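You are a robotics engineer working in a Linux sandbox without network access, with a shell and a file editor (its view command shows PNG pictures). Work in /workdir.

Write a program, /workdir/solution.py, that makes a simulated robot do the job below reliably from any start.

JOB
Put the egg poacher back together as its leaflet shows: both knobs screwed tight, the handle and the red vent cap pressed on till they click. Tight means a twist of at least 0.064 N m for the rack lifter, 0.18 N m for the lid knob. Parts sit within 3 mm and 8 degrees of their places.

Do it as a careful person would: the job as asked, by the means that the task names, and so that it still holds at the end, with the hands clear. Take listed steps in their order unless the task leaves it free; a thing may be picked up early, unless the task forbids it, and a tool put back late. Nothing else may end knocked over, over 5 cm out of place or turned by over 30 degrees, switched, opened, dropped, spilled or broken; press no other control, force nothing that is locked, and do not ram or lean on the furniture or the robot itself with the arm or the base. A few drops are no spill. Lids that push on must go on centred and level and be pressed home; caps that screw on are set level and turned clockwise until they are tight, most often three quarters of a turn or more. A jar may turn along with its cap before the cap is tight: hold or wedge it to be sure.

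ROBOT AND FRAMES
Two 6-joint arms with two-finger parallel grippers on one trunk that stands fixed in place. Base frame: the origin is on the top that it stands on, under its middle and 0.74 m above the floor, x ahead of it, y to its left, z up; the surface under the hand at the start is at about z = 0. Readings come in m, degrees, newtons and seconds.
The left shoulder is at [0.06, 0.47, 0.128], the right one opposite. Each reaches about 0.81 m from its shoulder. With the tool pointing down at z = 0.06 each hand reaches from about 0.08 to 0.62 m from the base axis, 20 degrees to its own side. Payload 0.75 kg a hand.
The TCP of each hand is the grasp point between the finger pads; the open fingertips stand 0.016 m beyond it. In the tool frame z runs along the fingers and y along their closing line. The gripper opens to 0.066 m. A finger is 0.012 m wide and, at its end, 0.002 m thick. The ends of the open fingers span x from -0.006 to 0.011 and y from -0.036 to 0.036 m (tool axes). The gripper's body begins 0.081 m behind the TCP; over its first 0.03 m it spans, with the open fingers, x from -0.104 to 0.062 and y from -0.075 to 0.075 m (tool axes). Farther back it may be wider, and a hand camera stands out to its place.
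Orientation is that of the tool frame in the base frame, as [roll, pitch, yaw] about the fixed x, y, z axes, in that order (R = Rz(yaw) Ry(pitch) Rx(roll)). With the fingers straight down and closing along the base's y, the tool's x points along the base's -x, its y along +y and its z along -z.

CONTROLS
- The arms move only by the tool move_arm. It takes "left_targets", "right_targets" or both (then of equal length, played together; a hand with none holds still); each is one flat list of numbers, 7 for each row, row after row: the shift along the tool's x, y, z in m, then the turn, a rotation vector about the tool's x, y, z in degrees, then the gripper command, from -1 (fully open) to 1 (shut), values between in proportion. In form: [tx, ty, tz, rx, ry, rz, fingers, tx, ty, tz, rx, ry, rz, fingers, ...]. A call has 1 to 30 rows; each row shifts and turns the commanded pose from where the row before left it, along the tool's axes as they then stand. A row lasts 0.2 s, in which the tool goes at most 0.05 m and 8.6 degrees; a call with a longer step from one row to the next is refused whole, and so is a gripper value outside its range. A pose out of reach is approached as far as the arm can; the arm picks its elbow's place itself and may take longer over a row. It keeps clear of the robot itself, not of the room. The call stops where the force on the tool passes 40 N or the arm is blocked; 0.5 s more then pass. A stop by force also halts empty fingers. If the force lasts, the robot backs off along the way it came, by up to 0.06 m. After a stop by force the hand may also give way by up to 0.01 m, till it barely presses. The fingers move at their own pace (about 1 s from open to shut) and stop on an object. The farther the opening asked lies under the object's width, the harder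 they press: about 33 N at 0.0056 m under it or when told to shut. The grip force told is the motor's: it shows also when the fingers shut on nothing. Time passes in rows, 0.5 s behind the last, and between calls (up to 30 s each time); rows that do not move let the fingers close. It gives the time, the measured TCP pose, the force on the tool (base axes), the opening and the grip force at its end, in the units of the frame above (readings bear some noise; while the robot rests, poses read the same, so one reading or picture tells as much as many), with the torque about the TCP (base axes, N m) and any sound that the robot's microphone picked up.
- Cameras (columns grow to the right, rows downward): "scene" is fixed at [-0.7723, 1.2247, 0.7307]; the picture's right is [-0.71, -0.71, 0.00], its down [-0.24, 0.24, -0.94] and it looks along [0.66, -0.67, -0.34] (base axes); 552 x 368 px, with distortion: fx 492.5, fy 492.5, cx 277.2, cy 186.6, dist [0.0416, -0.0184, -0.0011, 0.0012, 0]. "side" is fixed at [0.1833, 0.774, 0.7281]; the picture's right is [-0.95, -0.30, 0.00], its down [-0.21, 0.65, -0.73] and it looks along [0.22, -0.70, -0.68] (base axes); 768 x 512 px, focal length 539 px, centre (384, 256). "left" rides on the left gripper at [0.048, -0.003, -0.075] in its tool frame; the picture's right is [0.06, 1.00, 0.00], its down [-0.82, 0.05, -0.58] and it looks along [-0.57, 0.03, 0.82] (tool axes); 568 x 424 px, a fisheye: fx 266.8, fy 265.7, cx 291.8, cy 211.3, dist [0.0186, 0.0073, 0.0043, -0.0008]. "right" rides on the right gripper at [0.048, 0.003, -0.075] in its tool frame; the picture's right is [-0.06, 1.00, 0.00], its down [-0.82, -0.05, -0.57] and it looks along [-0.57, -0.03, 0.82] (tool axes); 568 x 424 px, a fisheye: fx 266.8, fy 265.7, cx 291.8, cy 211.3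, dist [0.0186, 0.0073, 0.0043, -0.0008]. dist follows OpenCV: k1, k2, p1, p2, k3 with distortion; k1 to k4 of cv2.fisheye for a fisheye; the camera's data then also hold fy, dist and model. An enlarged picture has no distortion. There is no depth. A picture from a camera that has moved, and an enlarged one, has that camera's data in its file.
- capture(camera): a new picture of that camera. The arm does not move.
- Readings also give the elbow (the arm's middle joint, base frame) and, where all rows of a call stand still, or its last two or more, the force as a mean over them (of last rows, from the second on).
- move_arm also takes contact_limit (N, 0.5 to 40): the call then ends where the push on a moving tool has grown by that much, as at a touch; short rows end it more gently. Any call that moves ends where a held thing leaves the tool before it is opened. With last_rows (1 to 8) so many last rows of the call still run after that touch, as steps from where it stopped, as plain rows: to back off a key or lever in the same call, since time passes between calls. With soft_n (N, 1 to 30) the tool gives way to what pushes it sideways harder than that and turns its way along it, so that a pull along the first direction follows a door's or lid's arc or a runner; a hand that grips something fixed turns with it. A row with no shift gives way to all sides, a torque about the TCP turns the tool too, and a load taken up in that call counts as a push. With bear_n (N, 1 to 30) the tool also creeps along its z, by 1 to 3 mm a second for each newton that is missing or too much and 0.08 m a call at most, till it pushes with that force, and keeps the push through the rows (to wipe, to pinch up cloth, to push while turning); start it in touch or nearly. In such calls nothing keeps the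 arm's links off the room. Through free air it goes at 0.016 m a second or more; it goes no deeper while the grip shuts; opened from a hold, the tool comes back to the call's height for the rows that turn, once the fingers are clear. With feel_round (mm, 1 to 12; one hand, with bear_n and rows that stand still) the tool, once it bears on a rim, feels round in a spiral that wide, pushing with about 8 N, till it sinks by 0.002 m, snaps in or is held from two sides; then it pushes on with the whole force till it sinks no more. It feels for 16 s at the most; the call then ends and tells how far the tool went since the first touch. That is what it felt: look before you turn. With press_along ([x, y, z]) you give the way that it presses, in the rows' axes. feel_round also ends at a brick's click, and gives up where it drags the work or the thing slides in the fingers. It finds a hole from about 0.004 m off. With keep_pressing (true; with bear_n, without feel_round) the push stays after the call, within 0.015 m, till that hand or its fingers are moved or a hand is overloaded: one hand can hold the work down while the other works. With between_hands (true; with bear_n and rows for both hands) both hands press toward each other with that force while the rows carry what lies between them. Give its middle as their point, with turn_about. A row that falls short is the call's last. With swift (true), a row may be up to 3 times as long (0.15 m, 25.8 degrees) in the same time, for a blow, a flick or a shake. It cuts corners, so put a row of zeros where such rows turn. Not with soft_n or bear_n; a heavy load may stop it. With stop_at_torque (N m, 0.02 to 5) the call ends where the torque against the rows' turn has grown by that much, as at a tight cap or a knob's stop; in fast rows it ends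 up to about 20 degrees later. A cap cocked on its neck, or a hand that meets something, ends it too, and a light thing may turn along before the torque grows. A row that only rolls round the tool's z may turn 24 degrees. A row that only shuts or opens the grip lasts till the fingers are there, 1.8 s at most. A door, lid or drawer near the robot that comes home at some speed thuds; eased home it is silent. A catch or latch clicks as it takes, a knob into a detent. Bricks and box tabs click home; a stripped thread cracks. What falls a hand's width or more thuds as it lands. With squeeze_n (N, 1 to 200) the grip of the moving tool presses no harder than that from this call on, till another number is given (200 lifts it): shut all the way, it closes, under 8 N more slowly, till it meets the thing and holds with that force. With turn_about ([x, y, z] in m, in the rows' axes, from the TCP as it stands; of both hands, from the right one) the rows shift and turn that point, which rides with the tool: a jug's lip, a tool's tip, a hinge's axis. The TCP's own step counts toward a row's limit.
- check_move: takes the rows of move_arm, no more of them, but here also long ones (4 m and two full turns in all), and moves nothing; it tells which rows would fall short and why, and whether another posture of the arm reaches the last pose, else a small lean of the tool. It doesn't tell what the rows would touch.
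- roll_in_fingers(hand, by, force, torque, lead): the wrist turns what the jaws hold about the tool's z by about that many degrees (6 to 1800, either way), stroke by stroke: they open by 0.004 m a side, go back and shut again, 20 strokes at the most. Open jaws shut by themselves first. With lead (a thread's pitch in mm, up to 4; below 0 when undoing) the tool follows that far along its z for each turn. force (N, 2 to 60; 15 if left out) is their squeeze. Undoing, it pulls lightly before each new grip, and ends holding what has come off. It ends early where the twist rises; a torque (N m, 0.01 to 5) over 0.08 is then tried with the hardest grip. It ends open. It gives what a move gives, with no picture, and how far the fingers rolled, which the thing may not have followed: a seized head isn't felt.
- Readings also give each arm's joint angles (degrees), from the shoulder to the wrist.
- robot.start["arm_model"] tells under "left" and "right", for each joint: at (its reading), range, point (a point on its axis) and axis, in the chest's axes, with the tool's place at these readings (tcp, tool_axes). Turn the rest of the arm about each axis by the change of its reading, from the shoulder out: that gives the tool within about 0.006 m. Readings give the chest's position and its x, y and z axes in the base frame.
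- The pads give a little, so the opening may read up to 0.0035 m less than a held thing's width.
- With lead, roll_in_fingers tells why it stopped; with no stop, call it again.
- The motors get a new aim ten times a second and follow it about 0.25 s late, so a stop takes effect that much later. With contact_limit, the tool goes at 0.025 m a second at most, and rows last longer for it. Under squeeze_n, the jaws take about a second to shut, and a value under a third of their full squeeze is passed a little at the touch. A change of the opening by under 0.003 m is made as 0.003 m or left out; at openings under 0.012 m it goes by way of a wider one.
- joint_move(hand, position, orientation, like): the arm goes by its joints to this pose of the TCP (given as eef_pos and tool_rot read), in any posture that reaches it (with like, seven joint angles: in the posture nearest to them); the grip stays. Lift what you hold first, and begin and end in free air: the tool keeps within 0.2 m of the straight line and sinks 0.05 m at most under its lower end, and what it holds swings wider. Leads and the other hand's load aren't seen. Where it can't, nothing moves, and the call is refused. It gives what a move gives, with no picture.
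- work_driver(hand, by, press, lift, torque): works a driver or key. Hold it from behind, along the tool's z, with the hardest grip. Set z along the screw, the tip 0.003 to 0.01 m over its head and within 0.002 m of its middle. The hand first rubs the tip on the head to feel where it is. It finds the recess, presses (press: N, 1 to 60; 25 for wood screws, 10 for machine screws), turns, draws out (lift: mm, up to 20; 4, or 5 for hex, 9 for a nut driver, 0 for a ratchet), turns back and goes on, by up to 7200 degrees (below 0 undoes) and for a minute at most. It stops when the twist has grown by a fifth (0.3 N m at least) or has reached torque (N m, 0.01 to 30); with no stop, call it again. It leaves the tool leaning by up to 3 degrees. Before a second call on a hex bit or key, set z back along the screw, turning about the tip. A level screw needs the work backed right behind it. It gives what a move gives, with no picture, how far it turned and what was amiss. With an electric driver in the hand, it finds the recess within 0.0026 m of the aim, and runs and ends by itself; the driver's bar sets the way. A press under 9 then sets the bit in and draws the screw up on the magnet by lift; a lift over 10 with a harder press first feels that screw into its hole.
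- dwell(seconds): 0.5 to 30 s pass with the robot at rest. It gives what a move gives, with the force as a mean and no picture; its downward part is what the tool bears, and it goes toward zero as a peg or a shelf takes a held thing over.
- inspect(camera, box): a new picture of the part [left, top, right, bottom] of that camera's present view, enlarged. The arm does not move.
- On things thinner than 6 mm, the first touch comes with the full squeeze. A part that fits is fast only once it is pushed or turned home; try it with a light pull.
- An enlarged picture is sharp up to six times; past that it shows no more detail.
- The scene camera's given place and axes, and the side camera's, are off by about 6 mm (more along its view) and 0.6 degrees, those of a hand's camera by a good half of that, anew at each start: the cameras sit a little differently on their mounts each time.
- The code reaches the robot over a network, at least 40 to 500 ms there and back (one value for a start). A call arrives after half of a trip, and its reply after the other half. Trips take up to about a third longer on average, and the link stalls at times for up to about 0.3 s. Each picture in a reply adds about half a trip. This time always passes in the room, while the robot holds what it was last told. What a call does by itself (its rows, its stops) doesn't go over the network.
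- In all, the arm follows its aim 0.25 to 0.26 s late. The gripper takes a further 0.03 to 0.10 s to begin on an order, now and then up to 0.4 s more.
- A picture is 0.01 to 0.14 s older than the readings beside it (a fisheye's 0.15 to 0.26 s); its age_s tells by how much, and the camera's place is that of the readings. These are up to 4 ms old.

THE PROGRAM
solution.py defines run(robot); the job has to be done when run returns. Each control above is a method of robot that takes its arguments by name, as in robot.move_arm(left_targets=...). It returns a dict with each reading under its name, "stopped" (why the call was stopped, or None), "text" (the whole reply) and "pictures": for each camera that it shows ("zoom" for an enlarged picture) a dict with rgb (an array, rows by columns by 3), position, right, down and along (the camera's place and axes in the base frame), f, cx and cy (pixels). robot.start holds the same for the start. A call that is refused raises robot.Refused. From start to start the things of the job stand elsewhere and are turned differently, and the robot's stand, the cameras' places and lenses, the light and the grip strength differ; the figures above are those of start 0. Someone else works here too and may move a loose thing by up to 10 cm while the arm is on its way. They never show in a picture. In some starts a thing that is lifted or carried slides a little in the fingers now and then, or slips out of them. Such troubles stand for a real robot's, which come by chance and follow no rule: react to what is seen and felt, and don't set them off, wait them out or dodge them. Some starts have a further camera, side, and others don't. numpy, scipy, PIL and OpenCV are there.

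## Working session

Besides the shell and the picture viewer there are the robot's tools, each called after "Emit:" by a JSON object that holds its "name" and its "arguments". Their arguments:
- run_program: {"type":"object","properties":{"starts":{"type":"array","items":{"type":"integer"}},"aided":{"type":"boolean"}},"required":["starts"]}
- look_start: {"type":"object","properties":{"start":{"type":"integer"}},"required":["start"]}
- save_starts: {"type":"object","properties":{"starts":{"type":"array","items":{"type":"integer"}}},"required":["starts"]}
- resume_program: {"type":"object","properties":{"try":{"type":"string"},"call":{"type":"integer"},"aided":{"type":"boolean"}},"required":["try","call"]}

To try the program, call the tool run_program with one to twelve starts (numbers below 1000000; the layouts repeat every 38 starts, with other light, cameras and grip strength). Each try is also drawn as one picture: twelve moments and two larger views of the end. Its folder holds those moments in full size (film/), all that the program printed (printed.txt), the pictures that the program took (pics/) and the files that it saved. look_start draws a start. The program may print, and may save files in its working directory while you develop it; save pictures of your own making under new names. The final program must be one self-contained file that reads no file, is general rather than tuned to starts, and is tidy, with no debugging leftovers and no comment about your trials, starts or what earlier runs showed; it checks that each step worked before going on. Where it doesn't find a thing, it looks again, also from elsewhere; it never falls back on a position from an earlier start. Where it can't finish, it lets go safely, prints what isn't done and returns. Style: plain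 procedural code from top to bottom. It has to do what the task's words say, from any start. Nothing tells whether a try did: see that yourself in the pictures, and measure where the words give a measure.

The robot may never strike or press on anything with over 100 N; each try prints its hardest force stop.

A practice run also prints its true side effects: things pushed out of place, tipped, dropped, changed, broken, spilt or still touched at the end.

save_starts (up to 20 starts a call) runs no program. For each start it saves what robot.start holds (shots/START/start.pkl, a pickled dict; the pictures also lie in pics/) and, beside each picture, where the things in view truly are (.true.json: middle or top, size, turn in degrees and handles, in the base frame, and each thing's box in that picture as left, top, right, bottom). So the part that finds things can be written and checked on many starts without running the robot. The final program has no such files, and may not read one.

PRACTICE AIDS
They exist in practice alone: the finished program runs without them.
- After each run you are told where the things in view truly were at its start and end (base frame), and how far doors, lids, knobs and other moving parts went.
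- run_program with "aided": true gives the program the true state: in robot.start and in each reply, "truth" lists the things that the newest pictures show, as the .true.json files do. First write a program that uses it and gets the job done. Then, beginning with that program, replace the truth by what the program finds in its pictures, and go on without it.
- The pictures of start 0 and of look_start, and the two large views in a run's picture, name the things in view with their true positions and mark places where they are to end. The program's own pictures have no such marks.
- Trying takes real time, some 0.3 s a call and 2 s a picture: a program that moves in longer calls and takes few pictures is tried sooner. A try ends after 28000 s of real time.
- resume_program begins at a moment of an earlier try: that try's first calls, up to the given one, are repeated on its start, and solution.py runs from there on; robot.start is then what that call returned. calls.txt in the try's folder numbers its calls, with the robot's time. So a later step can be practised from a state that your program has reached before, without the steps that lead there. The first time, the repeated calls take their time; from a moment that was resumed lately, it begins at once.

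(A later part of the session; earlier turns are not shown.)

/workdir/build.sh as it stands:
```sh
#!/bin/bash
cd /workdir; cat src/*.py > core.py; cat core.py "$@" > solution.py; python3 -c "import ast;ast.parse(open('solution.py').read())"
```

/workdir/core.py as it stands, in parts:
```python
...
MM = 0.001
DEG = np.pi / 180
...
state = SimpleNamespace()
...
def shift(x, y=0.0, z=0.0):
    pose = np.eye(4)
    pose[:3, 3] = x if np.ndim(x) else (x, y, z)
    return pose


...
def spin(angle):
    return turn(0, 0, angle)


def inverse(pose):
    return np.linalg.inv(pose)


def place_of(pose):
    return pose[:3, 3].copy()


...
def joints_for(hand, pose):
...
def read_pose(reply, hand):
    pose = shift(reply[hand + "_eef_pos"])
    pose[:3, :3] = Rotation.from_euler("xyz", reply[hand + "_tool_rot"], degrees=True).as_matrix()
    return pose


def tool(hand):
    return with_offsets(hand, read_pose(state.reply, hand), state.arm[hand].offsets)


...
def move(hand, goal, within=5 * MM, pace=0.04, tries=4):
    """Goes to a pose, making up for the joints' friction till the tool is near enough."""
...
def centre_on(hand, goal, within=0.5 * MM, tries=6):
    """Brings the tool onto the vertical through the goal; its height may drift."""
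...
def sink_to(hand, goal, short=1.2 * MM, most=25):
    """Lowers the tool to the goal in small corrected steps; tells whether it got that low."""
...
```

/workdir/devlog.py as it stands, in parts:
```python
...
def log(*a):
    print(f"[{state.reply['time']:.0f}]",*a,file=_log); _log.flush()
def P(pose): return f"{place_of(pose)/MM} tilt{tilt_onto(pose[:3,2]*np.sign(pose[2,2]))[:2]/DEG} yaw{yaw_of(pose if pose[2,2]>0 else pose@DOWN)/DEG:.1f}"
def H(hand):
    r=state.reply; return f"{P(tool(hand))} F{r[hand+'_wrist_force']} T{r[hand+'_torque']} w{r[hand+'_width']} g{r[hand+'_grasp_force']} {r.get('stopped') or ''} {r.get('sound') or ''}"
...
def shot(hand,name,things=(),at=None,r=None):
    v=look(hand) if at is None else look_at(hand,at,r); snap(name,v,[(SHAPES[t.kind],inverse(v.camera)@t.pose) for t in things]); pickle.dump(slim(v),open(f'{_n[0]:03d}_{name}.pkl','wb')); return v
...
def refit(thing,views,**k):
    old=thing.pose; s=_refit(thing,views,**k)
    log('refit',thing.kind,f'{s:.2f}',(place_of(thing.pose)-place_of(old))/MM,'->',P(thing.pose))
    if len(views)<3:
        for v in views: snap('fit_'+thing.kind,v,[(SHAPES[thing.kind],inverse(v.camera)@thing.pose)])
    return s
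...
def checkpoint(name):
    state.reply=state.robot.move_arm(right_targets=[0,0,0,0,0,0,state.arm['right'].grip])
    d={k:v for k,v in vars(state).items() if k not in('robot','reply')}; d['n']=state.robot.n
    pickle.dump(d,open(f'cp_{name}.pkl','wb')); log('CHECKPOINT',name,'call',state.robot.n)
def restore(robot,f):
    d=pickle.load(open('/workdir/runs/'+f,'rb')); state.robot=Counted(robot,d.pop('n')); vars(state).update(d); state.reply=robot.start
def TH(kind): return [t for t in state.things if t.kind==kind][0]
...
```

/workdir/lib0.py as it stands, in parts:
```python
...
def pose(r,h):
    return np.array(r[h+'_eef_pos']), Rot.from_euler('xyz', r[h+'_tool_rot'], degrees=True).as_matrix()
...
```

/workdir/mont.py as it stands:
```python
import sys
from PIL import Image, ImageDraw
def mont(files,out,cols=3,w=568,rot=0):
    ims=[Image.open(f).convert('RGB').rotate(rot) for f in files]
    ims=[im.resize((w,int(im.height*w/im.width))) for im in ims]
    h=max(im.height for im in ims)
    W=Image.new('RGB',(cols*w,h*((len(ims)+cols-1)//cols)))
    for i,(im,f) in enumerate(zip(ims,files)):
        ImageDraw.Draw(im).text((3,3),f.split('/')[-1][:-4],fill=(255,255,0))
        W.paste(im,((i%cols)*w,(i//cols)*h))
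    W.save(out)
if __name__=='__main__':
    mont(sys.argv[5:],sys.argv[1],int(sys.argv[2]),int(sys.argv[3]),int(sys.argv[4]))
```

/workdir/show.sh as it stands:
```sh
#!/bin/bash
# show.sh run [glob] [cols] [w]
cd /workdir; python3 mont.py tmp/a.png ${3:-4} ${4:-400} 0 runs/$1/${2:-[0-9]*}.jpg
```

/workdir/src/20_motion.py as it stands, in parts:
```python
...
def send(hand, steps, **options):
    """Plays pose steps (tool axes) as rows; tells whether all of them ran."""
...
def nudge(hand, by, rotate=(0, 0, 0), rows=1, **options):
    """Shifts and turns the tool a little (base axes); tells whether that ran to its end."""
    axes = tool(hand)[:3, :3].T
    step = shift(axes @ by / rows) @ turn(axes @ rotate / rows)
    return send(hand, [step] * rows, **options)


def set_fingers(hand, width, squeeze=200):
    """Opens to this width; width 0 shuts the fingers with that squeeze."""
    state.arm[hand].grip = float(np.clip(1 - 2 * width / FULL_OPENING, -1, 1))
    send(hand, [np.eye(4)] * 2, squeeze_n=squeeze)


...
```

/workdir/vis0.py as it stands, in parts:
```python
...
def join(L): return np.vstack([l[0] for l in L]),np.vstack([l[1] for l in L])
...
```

View /workdir/tmp/a.png

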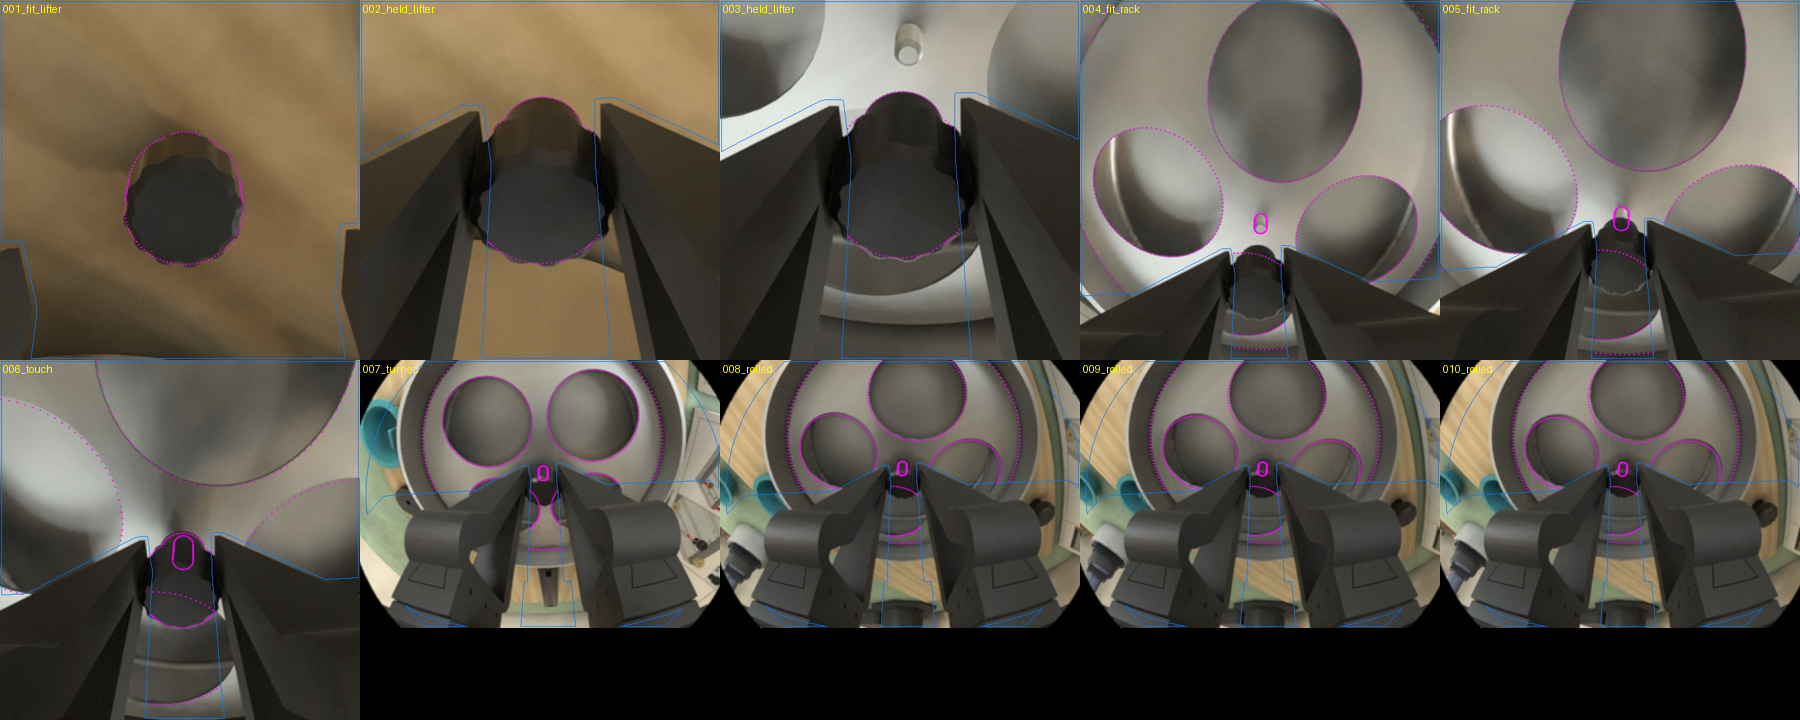

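```bash
cd /workdir && cat > tmp/e6.py <<'EOF'
def q7(hand): return state.reply[hand+'_joint angles'][6]
def rowsend(hand,rows,**k):
    state.reply=state.robot.move_arm(**{hand+'_targets':[float(x) for r in rows for x in r]},**k)
def run(robot):
    restore(robot,'017_start27/cp_touch.pkl')
    pan,rack,lifter=TH('pan'),TH('rack'),TH('lifter'); hand='right'
    op=1-2*.030/.066
    for i in range(9):
        a=155-q7(hand); n=int(a/15)+1
        rowsend(hand,[[0,0,0,0,0,a/n,1]]*n,bear_n=4,stop_at_torque=.08); log('turn',q7(hand),H(hand))
        if state.reply['stopped']: break
        a=-155-q7(hand); n=int(-a/23)+1
        rowsend(hand,[[0,0,0,0,0,0,op]]+[[0,0,0,0,0,a/n,op]]*n+[[0,0,0,0,0,0,1]],bear_n=4); log('back',q7(hand),H(hand))
        if i%2==0: shot(hand,'s',[rack],place_of(rack.pose),.06)
    checkpoint('tight')
    shot(hand,'s',[rack])
    for i in range(12):
        rowsend(hand,[[0,0,0,0,0,3,1]]); log('more',q7(hand),H(hand))
    shot(hand,'s',[rack])
EOF
./build.sh devlog.py tmp/e6.py
```

```text
(no output)
```

Emit:
{"name": "resume_program", "arguments": {"try": "017_start27", "call": 224}}

```text
start 27: the program ran to its end; ended at 343 s after 21 calls; force stops 0; side effects: none; picture: runs/018_start27/film.png
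truly, at the start (base frame, m): poacher pan middle [0.405, -0.001, 0.041], turned -90.0 degrees; poacher rack middle [0.275, -0.25, 0.022], turned -90.0 degrees; poaching cup middle [0.138, 0.323, 0.022], turned 127.0 degrees; poaching cup middle [0.235, 0.213, 0.034], turned -125.0 degrees; poaching cup middle [0.121, 0.102, 0.022], turned 36.0 degrees; poaching cup middle [0.235, 0.009, 0.034], turned -100.0 degrees; poacher lid middle [0.41, 0.25, 0.032], turned -90.0 degrees; finger guard middle [0.205, -0.08, 0.016], turned -90.0 degrees; rack lifter middle [0.265, -0.11, 0.024], turned -90.0 degrees; lid knob middle [0.486, -0.207, 0.027], turned -49.0 degrees; vent cap middle [0.439, 0.383, 0.02], turned 109.0 degrees; poacher handle middle [0.422, -0.23, 0.021], turned -98.0 degrees; poacher board middle [0.35, 0.015, 0.006], turned -90.0 degrees; grease filter leaflet middle [0.644, -0.205, 0.133], turned -90.0 degrees; egg poacher leaflet middle [0.644, 0.235, 0.133], turned -90.0 degrees
truly, at the end (base frame, m): poacher pan middle [0.405, -0.054, 0.041], turned -77.0 degrees; poacher rack middle [0.404, -0.04, 0.05], turned -76.0 degrees; poaching cup middle [0.138, 0.323, 0.022], turned 127.0 degrees; poaching cup middle [0.235, 0.213, 0.034], turned -125.0 degrees; poaching cup middle [0.121, 0.102, 0.022], turned 36.0 degrees; poaching cup middle [0.235, 0.009, 0.034], turned -100.0 degrees; poacher lid middle [0.41, 0.25, 0.032], turned -90.0 degrees; finger guard middle [0.205, -0.08, 0.016], turned -90.0 degrees; rack lifter middle [0.404, -0.04, 0.066], turned -178.0 degrees; lid knob middle [0.486, -0.207, 0.027], turned -49.0 degrees; vent cap middle [0.439, 0.383, 0.02], turned 109.0 degrees; poacher handle middle [0.442, -0.213, 0.057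], turned -77.0 degrees; poacher board middle [0.35, 0.015, 0.006], turned -90.0 degrees; grease filter leaflet middle [0.644, -0.205, 0.133], turned -90.0 degrees; egg poacher leaflet middle [0.644, 0.235, 0.133], turned -90.0 degrees
```

```bash
cd /workdir && cat runs/018_start27/log.txt | cut -c1-250; ./show.sh 018_start27 '[0-9]*' 5 360
```

```text
[306] turn 154.4 [370.3 -39.2  78.7] tilt[ 0.2 -1.4] yaw-100.8 F[-4.7, -8.2, 6.8] T[0.14, -0.05, -0.01] w0.0192 g33.3  
[311] back -153.8 [369.1 -40.   68.8] tilt[-0.6 -0.7] yaw-152.5 F[3.5, 5.7, 13.7] T[-0.32, 0.3, -0.07] w0.0163 g33.1  
[321] turn 154.2 [369.5 -40.1  67.3] tilt[-0.4 -0.9] yaw-100.6 F[-0.1, -0.7, 9.3] T[0.1, 0.28, 0.03] w0.0163 g32.9  
[326] back -154.8 [369.  -38.5  66.5] tilt[-0.1 -0.8] yaw-151.6 F[3.0, 4.8, 9.7] T[-0.28, 0.23, -0.05] w0.0 g23.8  
   call 230 move_arm {'bear_n': 4, 'stop_at_torque': 0.08} | stopped in row 6 (right hand): the torque grew by the amount asked; the commanded pose is now the measured one []
[328] turn -101.2 [366.8 -37.8  66.9] tilt[-0.2 -0.8] yaw155.2 F[-2.2, -2.4, -0.4] T[0.1, -0.19, -0.03] w0.0 g23.5 stopped in row 6 (right hand): the torque grew by the amount asked; the commanded pose is now the measured one 
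[329] CHECKPOINT tight call 231
[331] more -98.9 [367.2 -38.   67. ] tilt[-0.2 -0.8] yaw152.8 F[-3.0, -4.1, -1.2] T[0.18, -0.19, 0.04] w0.0 g23.3  
[332] more -96.1 [367.3 -38.   67.1] tilt[-0.2 -0.7] yaw150.0 F[-3.3, -3.8, -1.1] T[0.19, -0.16, 0.02] w0.0 g23.7  
[333] more -93.0 [367.2 -37.9  67.1] tilt[-0.1 -0.8] yaw146.9 F[-3.6, -4.1, -1.1] T[0.17, -0.2, 0.07] w0.0 g23.7  
[334] more -90.1 [367.  -37.7  67.2] tilt[-0.1 -0.7] yaw144.0 F[-4.1, -4.2, -1.7] T[0.15, -0.23, 0.06] w0.0 g23.4  
[335] more -86.9 [366.7 -37.5  67.2] tilt[-0.  -0.6] yaw140.7 F[7.1, 10.9, 2.8] T[-0.19, 0.0, 0.07] w0.0 g23.6  
[336] more -84.0 [366.4 -37.4  66.9] tilt[-0.  -0.6] yaw137.9 F[1.3, 2.9, 0.8] T[-0.03, -0.13, 0.07] w0.0 g23.4  
[337] more -81.2 [366.3 -37.3  66.9] tilt[ 0.  -0.6] yaw135.0 F[2.2, 3.6, 0.2] T[-0.06, -0.11, 0.07] w0.0 g23.4  
[338] more -78.1 [366.4 -37.3  66.9] tilt[ 0.1 -0.6] yaw131.9 F[1.4, 3.5, 0.6] T[0.0, -0.03, 0.05] w0.0 g23.5  
[339] more -75.2 [366.5 -37.3  66.9] tilt[ 0.  -0.7] yaw129.0 F[1.6, 3.9, 1.3] T[-0.02, -0.03, 0.07] w0.0 g23.6  
[340] more -71.9 [367.4 -38.6  66.6] tilt[-0.1 -0.6] yaw125.6 F[-3.0, -4.5, -0.9] T[0.09, -0.06, 0.04] w0.0 g23.8  
[341] more -68.9 [367.5 -38.7  66.7] tilt[-0.1 -0.7] yaw122.6 F[-6.0, -10.2, -3.7] T[0.27, -0.25, 0.0] w0.0 g23.3  
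[342] more -66.1 [368.3 -39.1  67. ] tilt[-0.1 -0.6] yaw119.8 F[-9.7, -11.6, -3.2] T[0.28, -0.24, 0.08] w0.0 g23.4  
```

View /workdir/tmp/a.png

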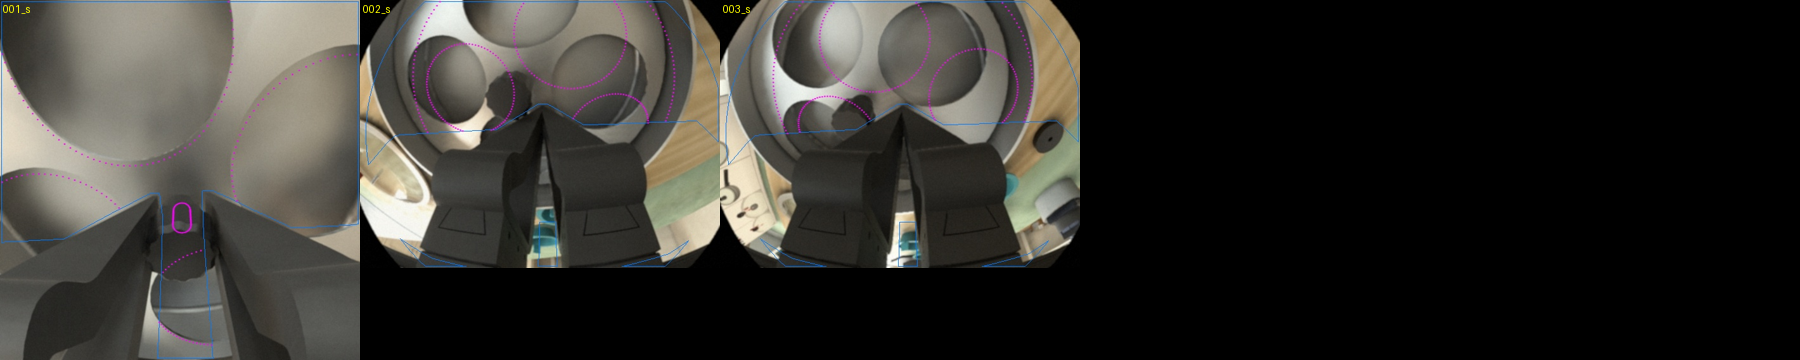

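```bash
cd /workdir && cat >> src/20_motion.py <<'EOF'
def relax(hand):
    """Takes back the push that the soft arm has stored, so that it stays put when it lets go."""
    for _ in range(5):
        push = state.reply[hand + "_wrist_force"][2]
        if push < 2.0:
            break
        nudge(hand, np.array([0, 0, min(0.65 * MM * push, 0.012)]))


def wrist_roll(hand):
    return joints_for(hand, read_pose(state.reply, hand))[5]


def roll_to(hand, angle, pace, **options):
    """Rolls the wrist alone; clockwise from above is toward larger angles."""
    way = angle - wrist_roll(hand)
    count = int(abs(way) / pace) + 1
    return send(hand, [spin(way / count)] * count, **options)


EOF
cat > tmp/e6.py <<'EOF'
def run(robot):
    restore(robot,'017_start27/cp_touch.pkl')
    pan,rack,lifter=TH('pan'),TH('rack'),TH('lifter'); hand='right'
    relax(hand); log(wrist_roll(hand)/DEG,H(hand))
    for i in range(9):
        ok=roll_to(hand,150*DEG,15*DEG,bear_n=4,stop_at_torque=.08); log('turn',wrist_roll(hand)/DEG,H(hand))
        if not ok: break
        relax(hand); log('relax',H(hand))
        set_fingers(hand,.032); log('open',H(hand)); roll_to(hand,-150*DEG,23*DEG); log('back',H(hand))
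        v=shot(hand,'s',[rack],place_of(rack.pose),.06); lifter.pose=rack.pose@shift(0,0,.011); refit(rack,[v],side=2*MM,height=1*MM); refit(lifter,[v],side=.3*MM,height=4*MM); log(P(inverse(rack.pose)@lifter.pose))
        set_fingers(hand,0); log('shut',H(hand))
    checkpoint('tight')
    shot(hand,'s',[rack])
    for i in range(12):
        send(hand,[spin(3*DEG)]); log('more',wrist_roll(hand)/DEG,H(hand))
    shot(hand,'s',[rack])
EOF
./build.sh devlog.py tmp/e6.py
```

```text
(no output)
```

Emit:
{"name": "resume_program", "arguments": {"try": "017_start27", "call": 224}}

```text
start 27: the program ran to its end; ended at 430 s after 63 calls; force stops 0; side effects: po rack is still touched; po post is still touched; picture: runs/019_start27/film.png
truly, at the start (base frame, m): poacher pan middle [0.405, -0.001, 0.041], turned -90.0 degrees; poacher rack middle [0.275, -0.25, 0.022], turned -90.0 degrees; poaching cup middle [0.138, 0.323, 0.022], turned 127.0 degrees; poaching cup middle [0.235, 0.213, 0.034], turned -125.0 degrees; poaching cup middle [0.121, 0.102, 0.022], turned 36.0 degrees; poaching cup middle [0.235, 0.009, 0.034], turned -100.0 degrees; poacher lid middle [0.41, 0.25, 0.032], turned -90.0 degrees; finger guard middle [0.205, -0.08, 0.016], turned -90.0 degrees; rack lifter middle [0.265, -0.11, 0.024], turned -90.0 degrees; lid knob middle [0.486, -0.207, 0.027], turned -49.0 degrees; vent cap middle [0.439, 0.383, 0.02], turned 109.0 degrees; poacher handle middle [0.422, -0.23, 0.021], turned -98.0 degrees; poacher board middle [0.35, 0.015, 0.006], turned -90.0 degrees; grease filter leaflet middle [0.644, -0.205, 0.133], turned -90.0 degrees; egg poacher leaflet middle [0.644, 0.235, 0.133], turned -90.0 degrees
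truly, at the end (base frame, m): poacher pan middle [0.378, -0.056, 0.041], turned -92.0 degrees; poacher rack middle [0.38, -0.041, 0.05], turned -155.0 degrees; poaching cup middle [0.138, 0.323, 0.022], turned 127.0 degrees; poaching cup middle [0.235, 0.213, 0.034], turned -125.0 degrees; poaching cup middle [0.121, 0.102, 0.022], turned 36.0 degrees; poaching cup middle [0.235, 0.009, 0.034], turned -100.0 degrees; poacher lid middle [0.41, 0.25, 0.032], turned -90.0 degrees; finger guard middle [0.205, -0.08, 0.016], turned -90.0 degrees; rack lifter middle [0.38, -0.041, 0.062], turned -137.0 degrees; lid knob middle [0.486, -0.207, 0.027], turned -49.0 degrees; vent cap middle [0.439, 0.383, 0.02], turned 109.0 degrees; poacher handle middle [0.372, -0.218, 0.057], turned -92.0 degrees; poacher board middle [0.35, 0.015, 0.006], turned -90.0 degrees; grease filter leaflet middle [0.644, -0.205, 0.133], turned -90.0 degrees; egg poacher leaflet middle [0.644, 0.235, 0.133], turned -90.0 degrees
```

```bash
cd /workdir && grep -v 'refit\|open\|back' runs/019_start27/log.txt | cut -c1-170; ./show.sh 019_start27 '*_s' 5 360
```

```text
[304] -5.042182749431324 [369.9 -39.3  79.5] tilt[ 0.2 -1. ] yaw58.5 F[-9.8, -12.6, 0.3] T[0.46, -0.33, 0.01] w0.0192 g33.0  
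[309] turn 149.38803497929004 [370.  -39.3  79. ] tilt[-0.2 -1. ] yaw-95.8 F[-0.9, -1.9, 4.3] T[-0.1, 0.17, 0.03] w0.0192 g33.3  
[310] relax [369.8 -39.3  79. ] tilt[-0.2 -1. ] yaw-96.2 F[-7.3, -10.5, -0.3] T[0.37, -0.32, 0.01] w0.0192 g33.1  
[316] [ 0.1 -0.2 11.3] tilt[0.2 0. ] yaw-0.4
[318] shut [368.4 -40.6  74.9] tilt[-1.2 -0.4] yaw-156.9 F[-10.8, -15.5, 0.2] T[0.22, -0.31, -0.03] w0.0185 g32.7  
[324] turn 149.2271599922786 [370.1 -39.5  72.9] tilt[-0.4 -0.8] yaw-95.7 F[5.8, 5.8, 15.8] T[-0.34, 0.45, 0.05] w0.0178 g32.7  
[325] relax [368.5 -41.1  73.4] tilt[-0.9 -0.5] yaw-96.1 F[-9.7, -13.1, -0.3] T[0.52, -0.37, -0.04] w0.0178 g33.0  
[331] [ 0.3 -2.2 10.3] tilt[0.  0.2] yaw-0.0
[333] shut [368.7 -40.5  74. ] tilt[-1.1 -0.5] yaw-156.3 F[-3.6, -5.2, -0.1] T[0.0, 0.07, 0.01] w0.0174 g33.2  
[338] turn 149.16021573540493 [369.9 -39.7  71.4] tilt[-0.5 -0.8] yaw-95.6 F[-5.2, -7.7, 9.6] T[-0.11, -0.03, 0.03] w0.0174 g32.9  
[340] relax [369.4 -40.5  72. ] tilt[-0.8 -0.6] yaw-96.1 F[-12.8, -17.2, 0.1] T[0.25, -0.23, 0.03] w0.0174 g33.2  
[346] [ 1.8  2.5 11.6] tilt[0.  0.1] yaw1.2
[348] shut [369.  -40.6  73.4] tilt[-1.1 -0.5] yaw-156.8 F[-3.9, -5.0, 0.1] T[0.02, 0.11, -0.01] w0.0178 g33.0  
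[353] turn 149.0795642145263 [369.9 -40.2  70.9] tilt[-0.5 -0.7] yaw-95.6 F[-7.5, -10.2, 3.1] T[0.14, -0.14, 0.06] w0.0174 g32.4  
[355] relax [369.9 -40.2  71. ] tilt[-0.5 -0.7] yaw-96.2 F[-1.0, -1.3, 0.1] T[0.27, -0.23, 0.04] w0.0174 g32.5  
[360] [-1.2 -0.6 11. ] tilt[-0. -0.] yaw-1.5
[362] shut [368.7 -41.   72.3] tilt[-1.1 -0.6] yaw-156.6 F[-3.6, -4.9, 0.4] T[0.0, 0.13, -0.05] w0.0178 g32.9  
[370] turn 149.13596934538222 [370.  -40.2  70.2] tilt[-0.7 -0.7] yaw-95.6 F[-5.8, -6.8, 4.2] T[0.01, 0.01, 0.05] w0.0174 g33.0  
[372] relax [369.7 -40.4  70.2] tilt[-0.8 -0.6] yaw-96.1 F[-6.0, -8.9, 0.0] T[0.43, -0.25, 0.03] w0.0174 g33.0  
[378] [-0.9 -1.2 10.2] tilt[ 0.1 -0. ] yaw-0.3
[380] shut [369.  -40.8  71.1] tilt[-0.9 -0.3] yaw-156.9 F[-9.8, -12.0, 0.0] T[0.29, -0.25, 0.01] w0.0178 g32.6  
[384] turn 149.1001450657405 [370.  -39.3  69.6] tilt[-0.4 -0.7] yaw-95.6 F[-4.1, -5.9, 9.4] T[-0.03, 0.0, 0.06] w0.0178 g32.8  
[387] relax [369.7 -39.8  69.8] tilt[-0.6 -0.7] yaw-96.0 F[-6.4, -9.8, -0.4] T[0.51, -0.18, 0.0] w0.0174 g33.4  
[392] [-0.  -0.  10.5] tilt[ 0.  -0.1] yaw1.0
[395] shut [369.4 -40.7  68.3] tilt[-1.1 -0.6] yaw-156.9 F[-2.8, -4.1, 2.5] T[0.02, 0.1, -0.05] w0.0174 g32.8  
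[400] turn 148.94738675503234 [370.4 -39.7  67. ] tilt[-0.5 -0.6] yaw-95.5 F[4.3, 5.0, 11.5] T[-0.42, 0.45, 0.04] w0.017 g32.8  
[401] relax [370.2 -40.   67.1] tilt[-0.7 -0.6] yaw-95.8 F[-6.8, -10.3, 0.2] T[0.47, -0.21, 0.03] w0.017 g32.8  
[407] [-0.5 -0.6 10.4] tilt[ 0.1 -0.1] yaw-0.6
[409] shut [369.8 -40.8  68.4] tilt[-1.2 -0.4] yaw-157.1 F[-10.4, -11.8, -1.0] T[0.26, -0.21, 0.0] w0.0174 g33.1  
   call 272 move_arm {'bear_n': 4, 'stop_at_torque': 0.08} | stopped in row 17 (right hand): the torque grew by the amount asked; the commanded pose is now the measured o
[415] turn 84.23386889208948 [371.6 -40.2  66.8] tilt[-0.4 -1. ] yaw-30.7 F[-1.8, -1.2, -0.2] T[0.09, -0.13, -0.09] w0.0174 g33.5 stopped in row 17 (right hand): the torq
[416] CHECKPOINT tight call 273
[418] more 86.21606306136124 [372.  -40.3  66.8] tilt[-0.3 -1.1] yaw-32.7 F[1.6, 1.4, 1.9] T[-0.1, 0.12, 0.05] w0.0174 g33.0  
[419] more 89.70556186727894 [371.9 -40.5  66.8] tilt[-0.3 -1. ] yaw-36.2 F[-7.7, -10.9, -4.0] T[0.27, -0.23, 0.04] w0.0174 g32.9  
[420] more 92.24683820629448 [371.9 -40.4  66.9] tilt[-0.4 -1.1] yaw-38.7 F[-2.6, -4.2, -1.6] T[0.18, -0.19, 0.02] w0.0174 g32.6  
[421] more 95.11512502624696 [372.  -40.5  66.8] tilt[-0.4 -1. ] yaw-41.6 F[-3.5, -4.6, -1.8] T[0.21, -0.11, 0.05] w0.0174 g32.8  
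[422] more 98.40605793920103 [371.9 -40.6  66.9] tilt[-0.4 -1. ] yaw-44.9 F[-7.5, -10.4, -3.7] T[0.26, -0.29, 0.06] w0.0174 g32.7  
[423] more 101.6637749678677 [371.8 -40.5  67.1] tilt[-0.5 -1.1] yaw-48.1 F[3.0, 1.9, 0.2] T[-0.18, 0.24, 0.0] w0.0174 g33.2  
[424] more 104.07533122398517 [372.  -40.4  66.9] tilt[-0.4 -1. ] yaw-50.6 F[6.7, 9.8, 2.8] T[-0.46, 0.21, 0.11] w0.0174 g32.8  
[426] more 106.56842627808741 [372.3 -40.9  66.9] tilt[-0.3 -1.1] yaw-53.1 F[9.1, 10.6, 5.8] T[-0.38, 0.69, 0.24] w0.0174 g33.1  
[426] more 110.29184332179382 [372.1 -41.3  67.1] tilt[-0.5 -1. ] yaw-56.8 F[-8.3, -11.2, -3.8] T[0.29, -0.14, 0.05] w0.0174 g32.9  
[428] more 113.38214275135044 [372.2 -41.1  67.7] tilt[-0.5 -1. ] yaw-59.9 F[-10.7, -13.9, -4.0] T[0.28, -0.25, 0.05] w0.0174 g33.3  
[428] more 115.81606790253029 [372.4 -40.   67.2] tilt[-0.2 -1.1] yaw-62.3 F[1.8, 1.0, 0.3] T[-0.1, 0.06, 0.15] w0.0174 g33.4  
[430] more 119.304812384107 [372.1 -40.2  67.3] tilt[-0.3 -1.1] yaw-65.9 F[-4.3, -4.6, -2.1] T[0.2, -0.23, 0.07] w0.0174 g32.4  
```

View /workdir/tmp/a.png

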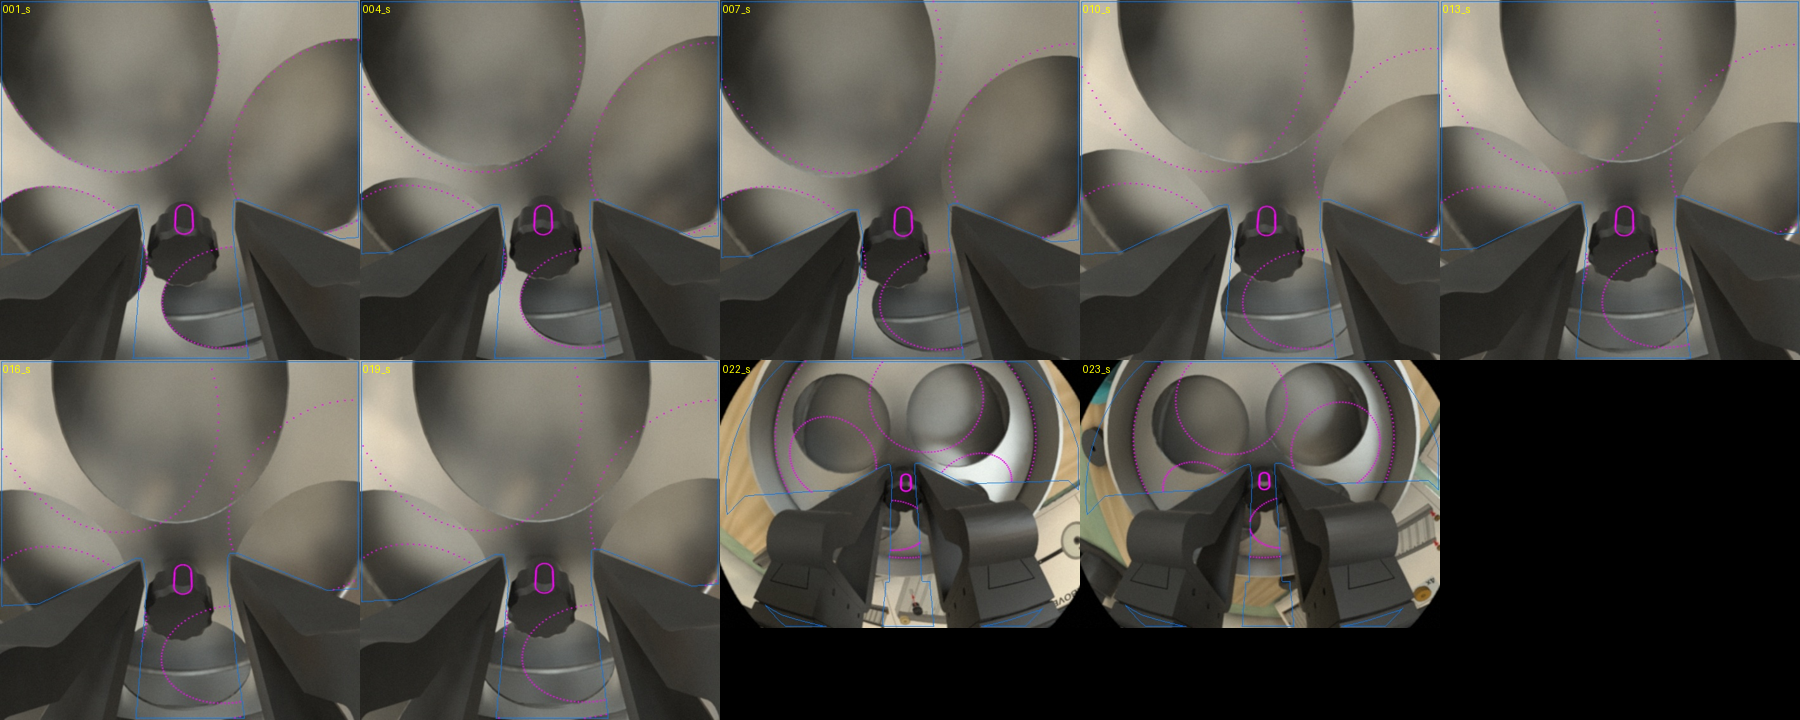

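```bash
cd /workdir && cat >> devlog.py <<'EOF'
def TR(*names,cam='right'):
    r=state.robot.capture(camera=cam); out=[]
    for t in r.get('truth',[]):
        if t['name'].split()[-1] in names: out.append(f"{t['name'].split()[-1]} {np.array(t['centre'])*1000} z{np.array(t['foot_top_z'])*1000} yaw{t['yaw']} tilt{t['tilt']} {({k:v for k,v in t.items() if k not in ('name','centre','size','yaw','tilt','foot_top_z','box')}) or ''}")
    return ' | '.join(out)
EOF
cat > tmp/e6.py <<'EOF'
def run(robot):
    restore(robot,'017_start27/cp_touch.pkl')
    pan,rack,lifter=TH('pan'),TH('rack'),TH('lifter'); hand='right'
    relax(hand); log(wrist_roll(hand)/DEG,H(hand)); log(TR('rack','lifter'))
    level=place_of(tool(hand))
    for i in range(9):
        z0=tool(hand)[2,3]
        ok=roll_to(hand,150*DEG,15*DEG,bear_n=5,stop_at_torque=.1); log('turn',round(wrist_roll(hand)/DEG),H(hand)); log('    ',TR('rack','lifter'))
        if not ok: break
        level=place_of(tool(hand)); level[2]=max(.0795-.0008*i,.075)
        relax(hand); nudge(hand,np.array([0,0,.003]))
        set_fingers(hand,.034); roll_to(hand,-150*DEG,23*DEG)
        g=tool(hand); g[:3,3]=level
        if tool(hand)[2,3]<level[2]-.002: move(hand,shift(0,0,.003)@g,within=3*MM)
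        centre_on(hand,g,.8*MM); sink_to(hand,g)
        set_fingers(hand,0); log('shut',H(hand)); log('    ',TR('rack','lifter'))
    checkpoint('tight')
    for i in range(6):
        send(hand,[spin(3*DEG)]*2,bear_n=12); log('more',round(wrist_roll(hand)/DEG),H(hand)); log('    ',TR('rack','lifter'))
    shot(hand,'s',[rack])
EOF
./build.sh devlog.py tmp/e6.py
```

```text
(no output)
```

Emit:
{"name": "resume_program", "arguments": {"try": "017_start27", "call": 224, "aided": true}}

```text
start 27: the program ran to its end; ended at 465 s after 107 calls; force stops 0; side effects: po post is still touched; picture: runs/020_start27/film.png
truly, at the start (base frame, m): poacher pan middle [0.405, -0.001, 0.041], turned -90.0 degrees; poacher rack middle [0.275, -0.25, 0.022], turned -90.0 degrees; poaching cup middle [0.138, 0.323, 0.022], turned 127.0 degrees; poaching cup middle [0.235, 0.213, 0.034], turned -125.0 degrees; poaching cup middle [0.121, 0.102, 0.022], turned 36.0 degrees; poaching cup middle [0.235, 0.009, 0.034], turned -100.0 degrees; poacher lid middle [0.41, 0.25, 0.032], turned -90.0 degrees; finger guard middle [0.205, -0.08, 0.016], turned -90.0 degrees; rack lifter middle [0.265, -0.11, 0.024], turned -90.0 degrees; lid knob middle [0.486, -0.207, 0.027], turned -49.0 degrees; vent cap middle [0.439, 0.383, 0.02], turned 109.0 degrees; poacher handle middle [0.422, -0.23, 0.021], turned -98.0 degrees; poacher board middle [0.35, 0.015, 0.006], turned -90.0 degrees; grease filter leaflet middle [0.644, -0.205, 0.133], turned -90.0 degrees; egg poacher leaflet middle [0.644, 0.235, 0.133], turned -90.0 degrees
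truly, at the end (base frame, m): poacher pan middle [0.386, -0.037, 0.041], turned -92.0 degrees; poacher rack middle [0.388, -0.021, 0.05], turned -101.0 degrees; poaching cup middle [0.138, 0.323, 0.022], turned 127.0 degrees; poaching cup middle [0.235, 0.213, 0.034], turned -125.0 degrees; poaching cup middle [0.121, 0.102, 0.022], turned 36.0 degrees; poaching cup middle [0.235, 0.009, 0.034], turned -100.0 degrees; poacher lid middle [0.41, 0.25, 0.032], turned -90.0 degrees; finger guard middle [0.205, -0.08, 0.016], turned -90.0 degrees; rack lifter middle [0.388, -0.021, 0.061], turned -87.0 degrees; lid knob middle [0.486, -0.207, 0.027], turned -49.0 degrees; vent cap middle [0.439, 0.383, 0.02], turned 109.0 degrees; poacher handle middle [0.382, -0.2, 0.057], turned -92.0 degrees; poacher board middle [0.35, 0.015, 0.006], turned -90.0 degrees; grease filter leaflet middle [0.644, -0.205, 0.133], turned -90.0 degrees; egg poacher leaflet middle [0.644, 0.235, 0.133], turned -90.0 degrees
```

```bash
cd /workdir && cat runs/020_start27/log.txt | sed 's/ tilt\[[^]]*\]//; s/  */ /g' | cut -c1-170
```

```text
[304] -5.042182749431324 [369.9 -39.3 79.5] yaw58.5 F[-9.8, -12.6, 0.3] T[0.46, -0.33, 0.01] w0.0192 g33.0 
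[304] rack [379. -41. 50.] z[40. 60.] yaw-92.0 tilt0 | lifter [379. -41. 67.] z[55. 80.] yaw-77.0 tilt0 
[308] turn 150 [370.2 -39.2 78.6] yaw-96.2 F[4.7, 4.5, 16.7] T[-0.44, 0.56, 0.03] w0.0192 g33.0 
[308] rack [379. -41. 50.] z[40. 60.] yaw-92.0 tilt0 | lifter [379. -41. 67.] z[55. 79.] yaw128.0 tilt0 
[324] shut [371.3 -39.9 77.8] yaw-157.3 F[-3.2, -3.9, 0.0] T[0.17, -0.02, -0.03] w0.0192 g33.0 
[324] rack [378. -42. 50.] z[40. 60.] yaw-92.0 tilt0 | lifter [378. -42. 67.] z[55. 79.] yaw128.0 tilt0 
[329] turn 150 [371.3 -36.7 76.4] yaw-96.0 F[-3.3, -3.7, 2.6] T[0.28, -0.28, 0.03] w0.0192 g32.8 
[329] rack [380. -41. 50.] z[40. 60.] yaw-93.0 tilt0 | lifter [380. -41. 66.] z[54. 78.] yaw-171.0 tilt0 
[345] shut [371. -37.1 75.3] yaw-157.3 F[-0.7, -4.0, 2.1] T[0.14, -0.06, -0.01] w0.0192 g32.3 
[345] rack [378. -39. 50.] z[40. 60.] yaw-92.0 tilt0 | lifter [378. -39. 66.] z[54. 78.] yaw-171.0 tilt0 
[350] turn 150 [370.7 -34. 74. ] yaw-95.7 F[6.6, 9.1, 12.5] T[-0.31, 0.47, 0.01] w0.0192 g33.3 
[350] rack [379. -38. 50.] z[40. 60.] yaw-92.0 tilt0 | lifter [379. -38. 65.] z[53. 78.] yaw-109.0 tilt0 
[365] shut [370.7 -34.2 72.9] yaw-156.9 F[7.2, 7.6, 2.9] T[-0.28, 0.17, 0.0] w0.0178 g33.2 
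[365] rack [376. -37. 50.] z[40. 61.] yaw-91.0 tilt0 | lifter [376. -37. 66.] z[53. 78.] yaw-110.0 tilt0 
[372] turn 149 [371.8 -32.1 70.9] yaw-95.4 F[5.3, 6.1, 10.3] T[-0.35, 0.38, 0.05] w0.0178 g33.1 
[372] rack [380. -37. 50.] z[40. 60.] yaw-93.0 tilt0 | lifter [380. -37. 64.] z[52. 77.] yaw-49.0 tilt0 
[386] shut [372.9 -33.1 77.4] yaw-156.9 F[-11.3, -13.6, -0.6] T[0.22, -0.24, 0.0] w0.0192 g32.5 
[386] rack [381. -35. 50.] z[40. 60.] yaw-92.0 tilt0 | lifter [381. -35. 64.] z[52. 77.] yaw-50.0 tilt0 
[391] turn 150 [373.2 -30.8 75.8] yaw-96.1 F[3.1, 2.4, 10.5] T[-0.29, 0.66, 0.04] w0.0192 g33.3 
[391] rack [382. -34. 50.] z[40. 60.] yaw-92.0 tilt0 | lifter [382. -34. 64.] z[51. 76.] yaw10.0 tilt0 
[409] shut [373.2 -30.5 74.6] yaw-156.8 F[10.1, 12.7, 9.5] T[-0.29, 0.3, 0.03] w0.0192 g32.9 
[409] rack [380. -33. 50.] z[40. 60.] yaw-93.0 tilt0 | lifter [380. -33. 64.] z[51. 76.] yaw10.0 tilt0 
[414] turn 150 [372.8 -28.3 73.3] yaw-95.7 F[-2.9, -2.8, 4.4] T[0.32, -0.15, 0.09] w0.0192 g33.2 
[414] rack [381. -32. 50.] z[40. 60.] yaw-93.0 tilt0 | lifter [381. -32. 63.] z[51. 75.] yaw71.0 tilt0 
[428] shut [373.6 -28.8 76.2] yaw-156.3 F[-12.6, -18.9, 0.4] T[0.16, -0.33, 0.08] w0.0192 g33.1 
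[428] rack [379. -32. 50.] z[40. 60.] yaw-92.0 tilt0 | lifter [379. -32. 63.] z[51. 75.] yaw70.0 tilt0 
[434] turn 150 [374.1 -24.4 74.4] yaw-95.4 F[4.2, 4.4, 9.7] T[-0.17, 0.53, 0.03] w0.0192 g32.9 
[434] rack [383. -29. 50.] z[40. 60.] yaw-92.0 tilt0 | lifter [383. -29. 62.] z[50. 74.] yaw130.0 tilt0 
[448] shut [376.2 -24.1 75.1] yaw-156.8 F[12.2, 15.8, 11.7] T[-0.5, 0.34, -0.01] w0.0192 g32.4 
[448] rack [381. -27. 50.] z[40. 60.] yaw-90.0 tilt0 | lifter [381. -27. 62.] z[50. 74.] yaw130.0 tilt0 
 call 316 move_arm {'bear_n': 5, 'stop_at_torque': 0.1} | stopped in row 16 (right hand): the torque grew by the amount asked; the commanded pose is now the measured one 
[452] turn 60 [373.6 -20.3 73.9] yaw-6.2 F[-4.2, -5.5, -1.1] T[0.01, -0.09, -0.05] w0.0189 g33.1 stopped in row 16 (right hand): the torque grew by the amount asked; the 
[452] rack [386. -22. 50.] z[40. 60.] yaw-95.0 tilt0 | lifter [386. -22. 61.] z[49. 74.] yaw-75.0 tilt0 
[454] CHECKPOINT tight call 318
[455] more 65 [373.6 -19.6 73.7] yaw-10.7 F[1.0, 2.0, 9.2] T[-0.66, 0.37, 0.17] w0.0189 g33.1 
[455] rack [386. -22. 50.] z[40. 60.] yaw-96.0 tilt0 | lifter [386. -22. 61.] z[49. 74.] yaw-80.0 tilt0 
[457] more 70 [374.1 -18.4 73.6] yaw-15.7 F[9.1, 11.5, 16.2] T[-0.5, 0.18, 0.41] w0.0189 g33.0 
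[457] rack [387. -21. 50.] z[40. 60.] yaw-96.0 tilt0 | lifter [387. -21. 61.] z[49. 74.] yaw-82.0 tilt0 
[458] more 76 [373.1 -17.2 73.5] yaw-21.8 F[-2.9, -1.1, 9.0] T[-0.18, 0.09, 0.32] w0.0181 g32.5 
[458] rack [387. -21. 50.] z[40. 60.] yaw-96.0 tilt0 | lifter [387. -21. 61.] z[49. 74.] yaw-82.0 tilt0 
[460] more 82 [373.2 -15.8 73.2] yaw-27.6 F[4.2, 7.2, 20.6] T[-0.57, 0.29, 0.39] w0.0178 g32.7 
[460] rack [388. -20. 50.] z[40. 60.] yaw-97.0 tilt0 | lifter [388. -20. 61.] z[49. 74.] yaw-82.0 tilt0 
[462] more 88 [373.2 -15. 73. ] yaw-33.1 F[2.5, 4.3, 15.1] T[-0.5, 0.16, 0.56] w0.0178 g33.1 
[462] rack [388. -20. 50.] z[40. 60.] yaw-98.0 tilt0 | lifter [388. -20. 61.] z[49. 74.] yaw-83.0 tilt0 
[464] more 93 [373.8 -14.8 73.2] yaw-38.7 F[6.0, 8.6, 18.7] T[-0.63, 0.26, 0.59] w0.0178 g32.8 
[464] rack [388. -21. 50.] z[40. 60.] yaw-101.0 tilt0 | lifter [388. -21. 61.] z[49. 74.] yaw-86.0 tilt0 
```

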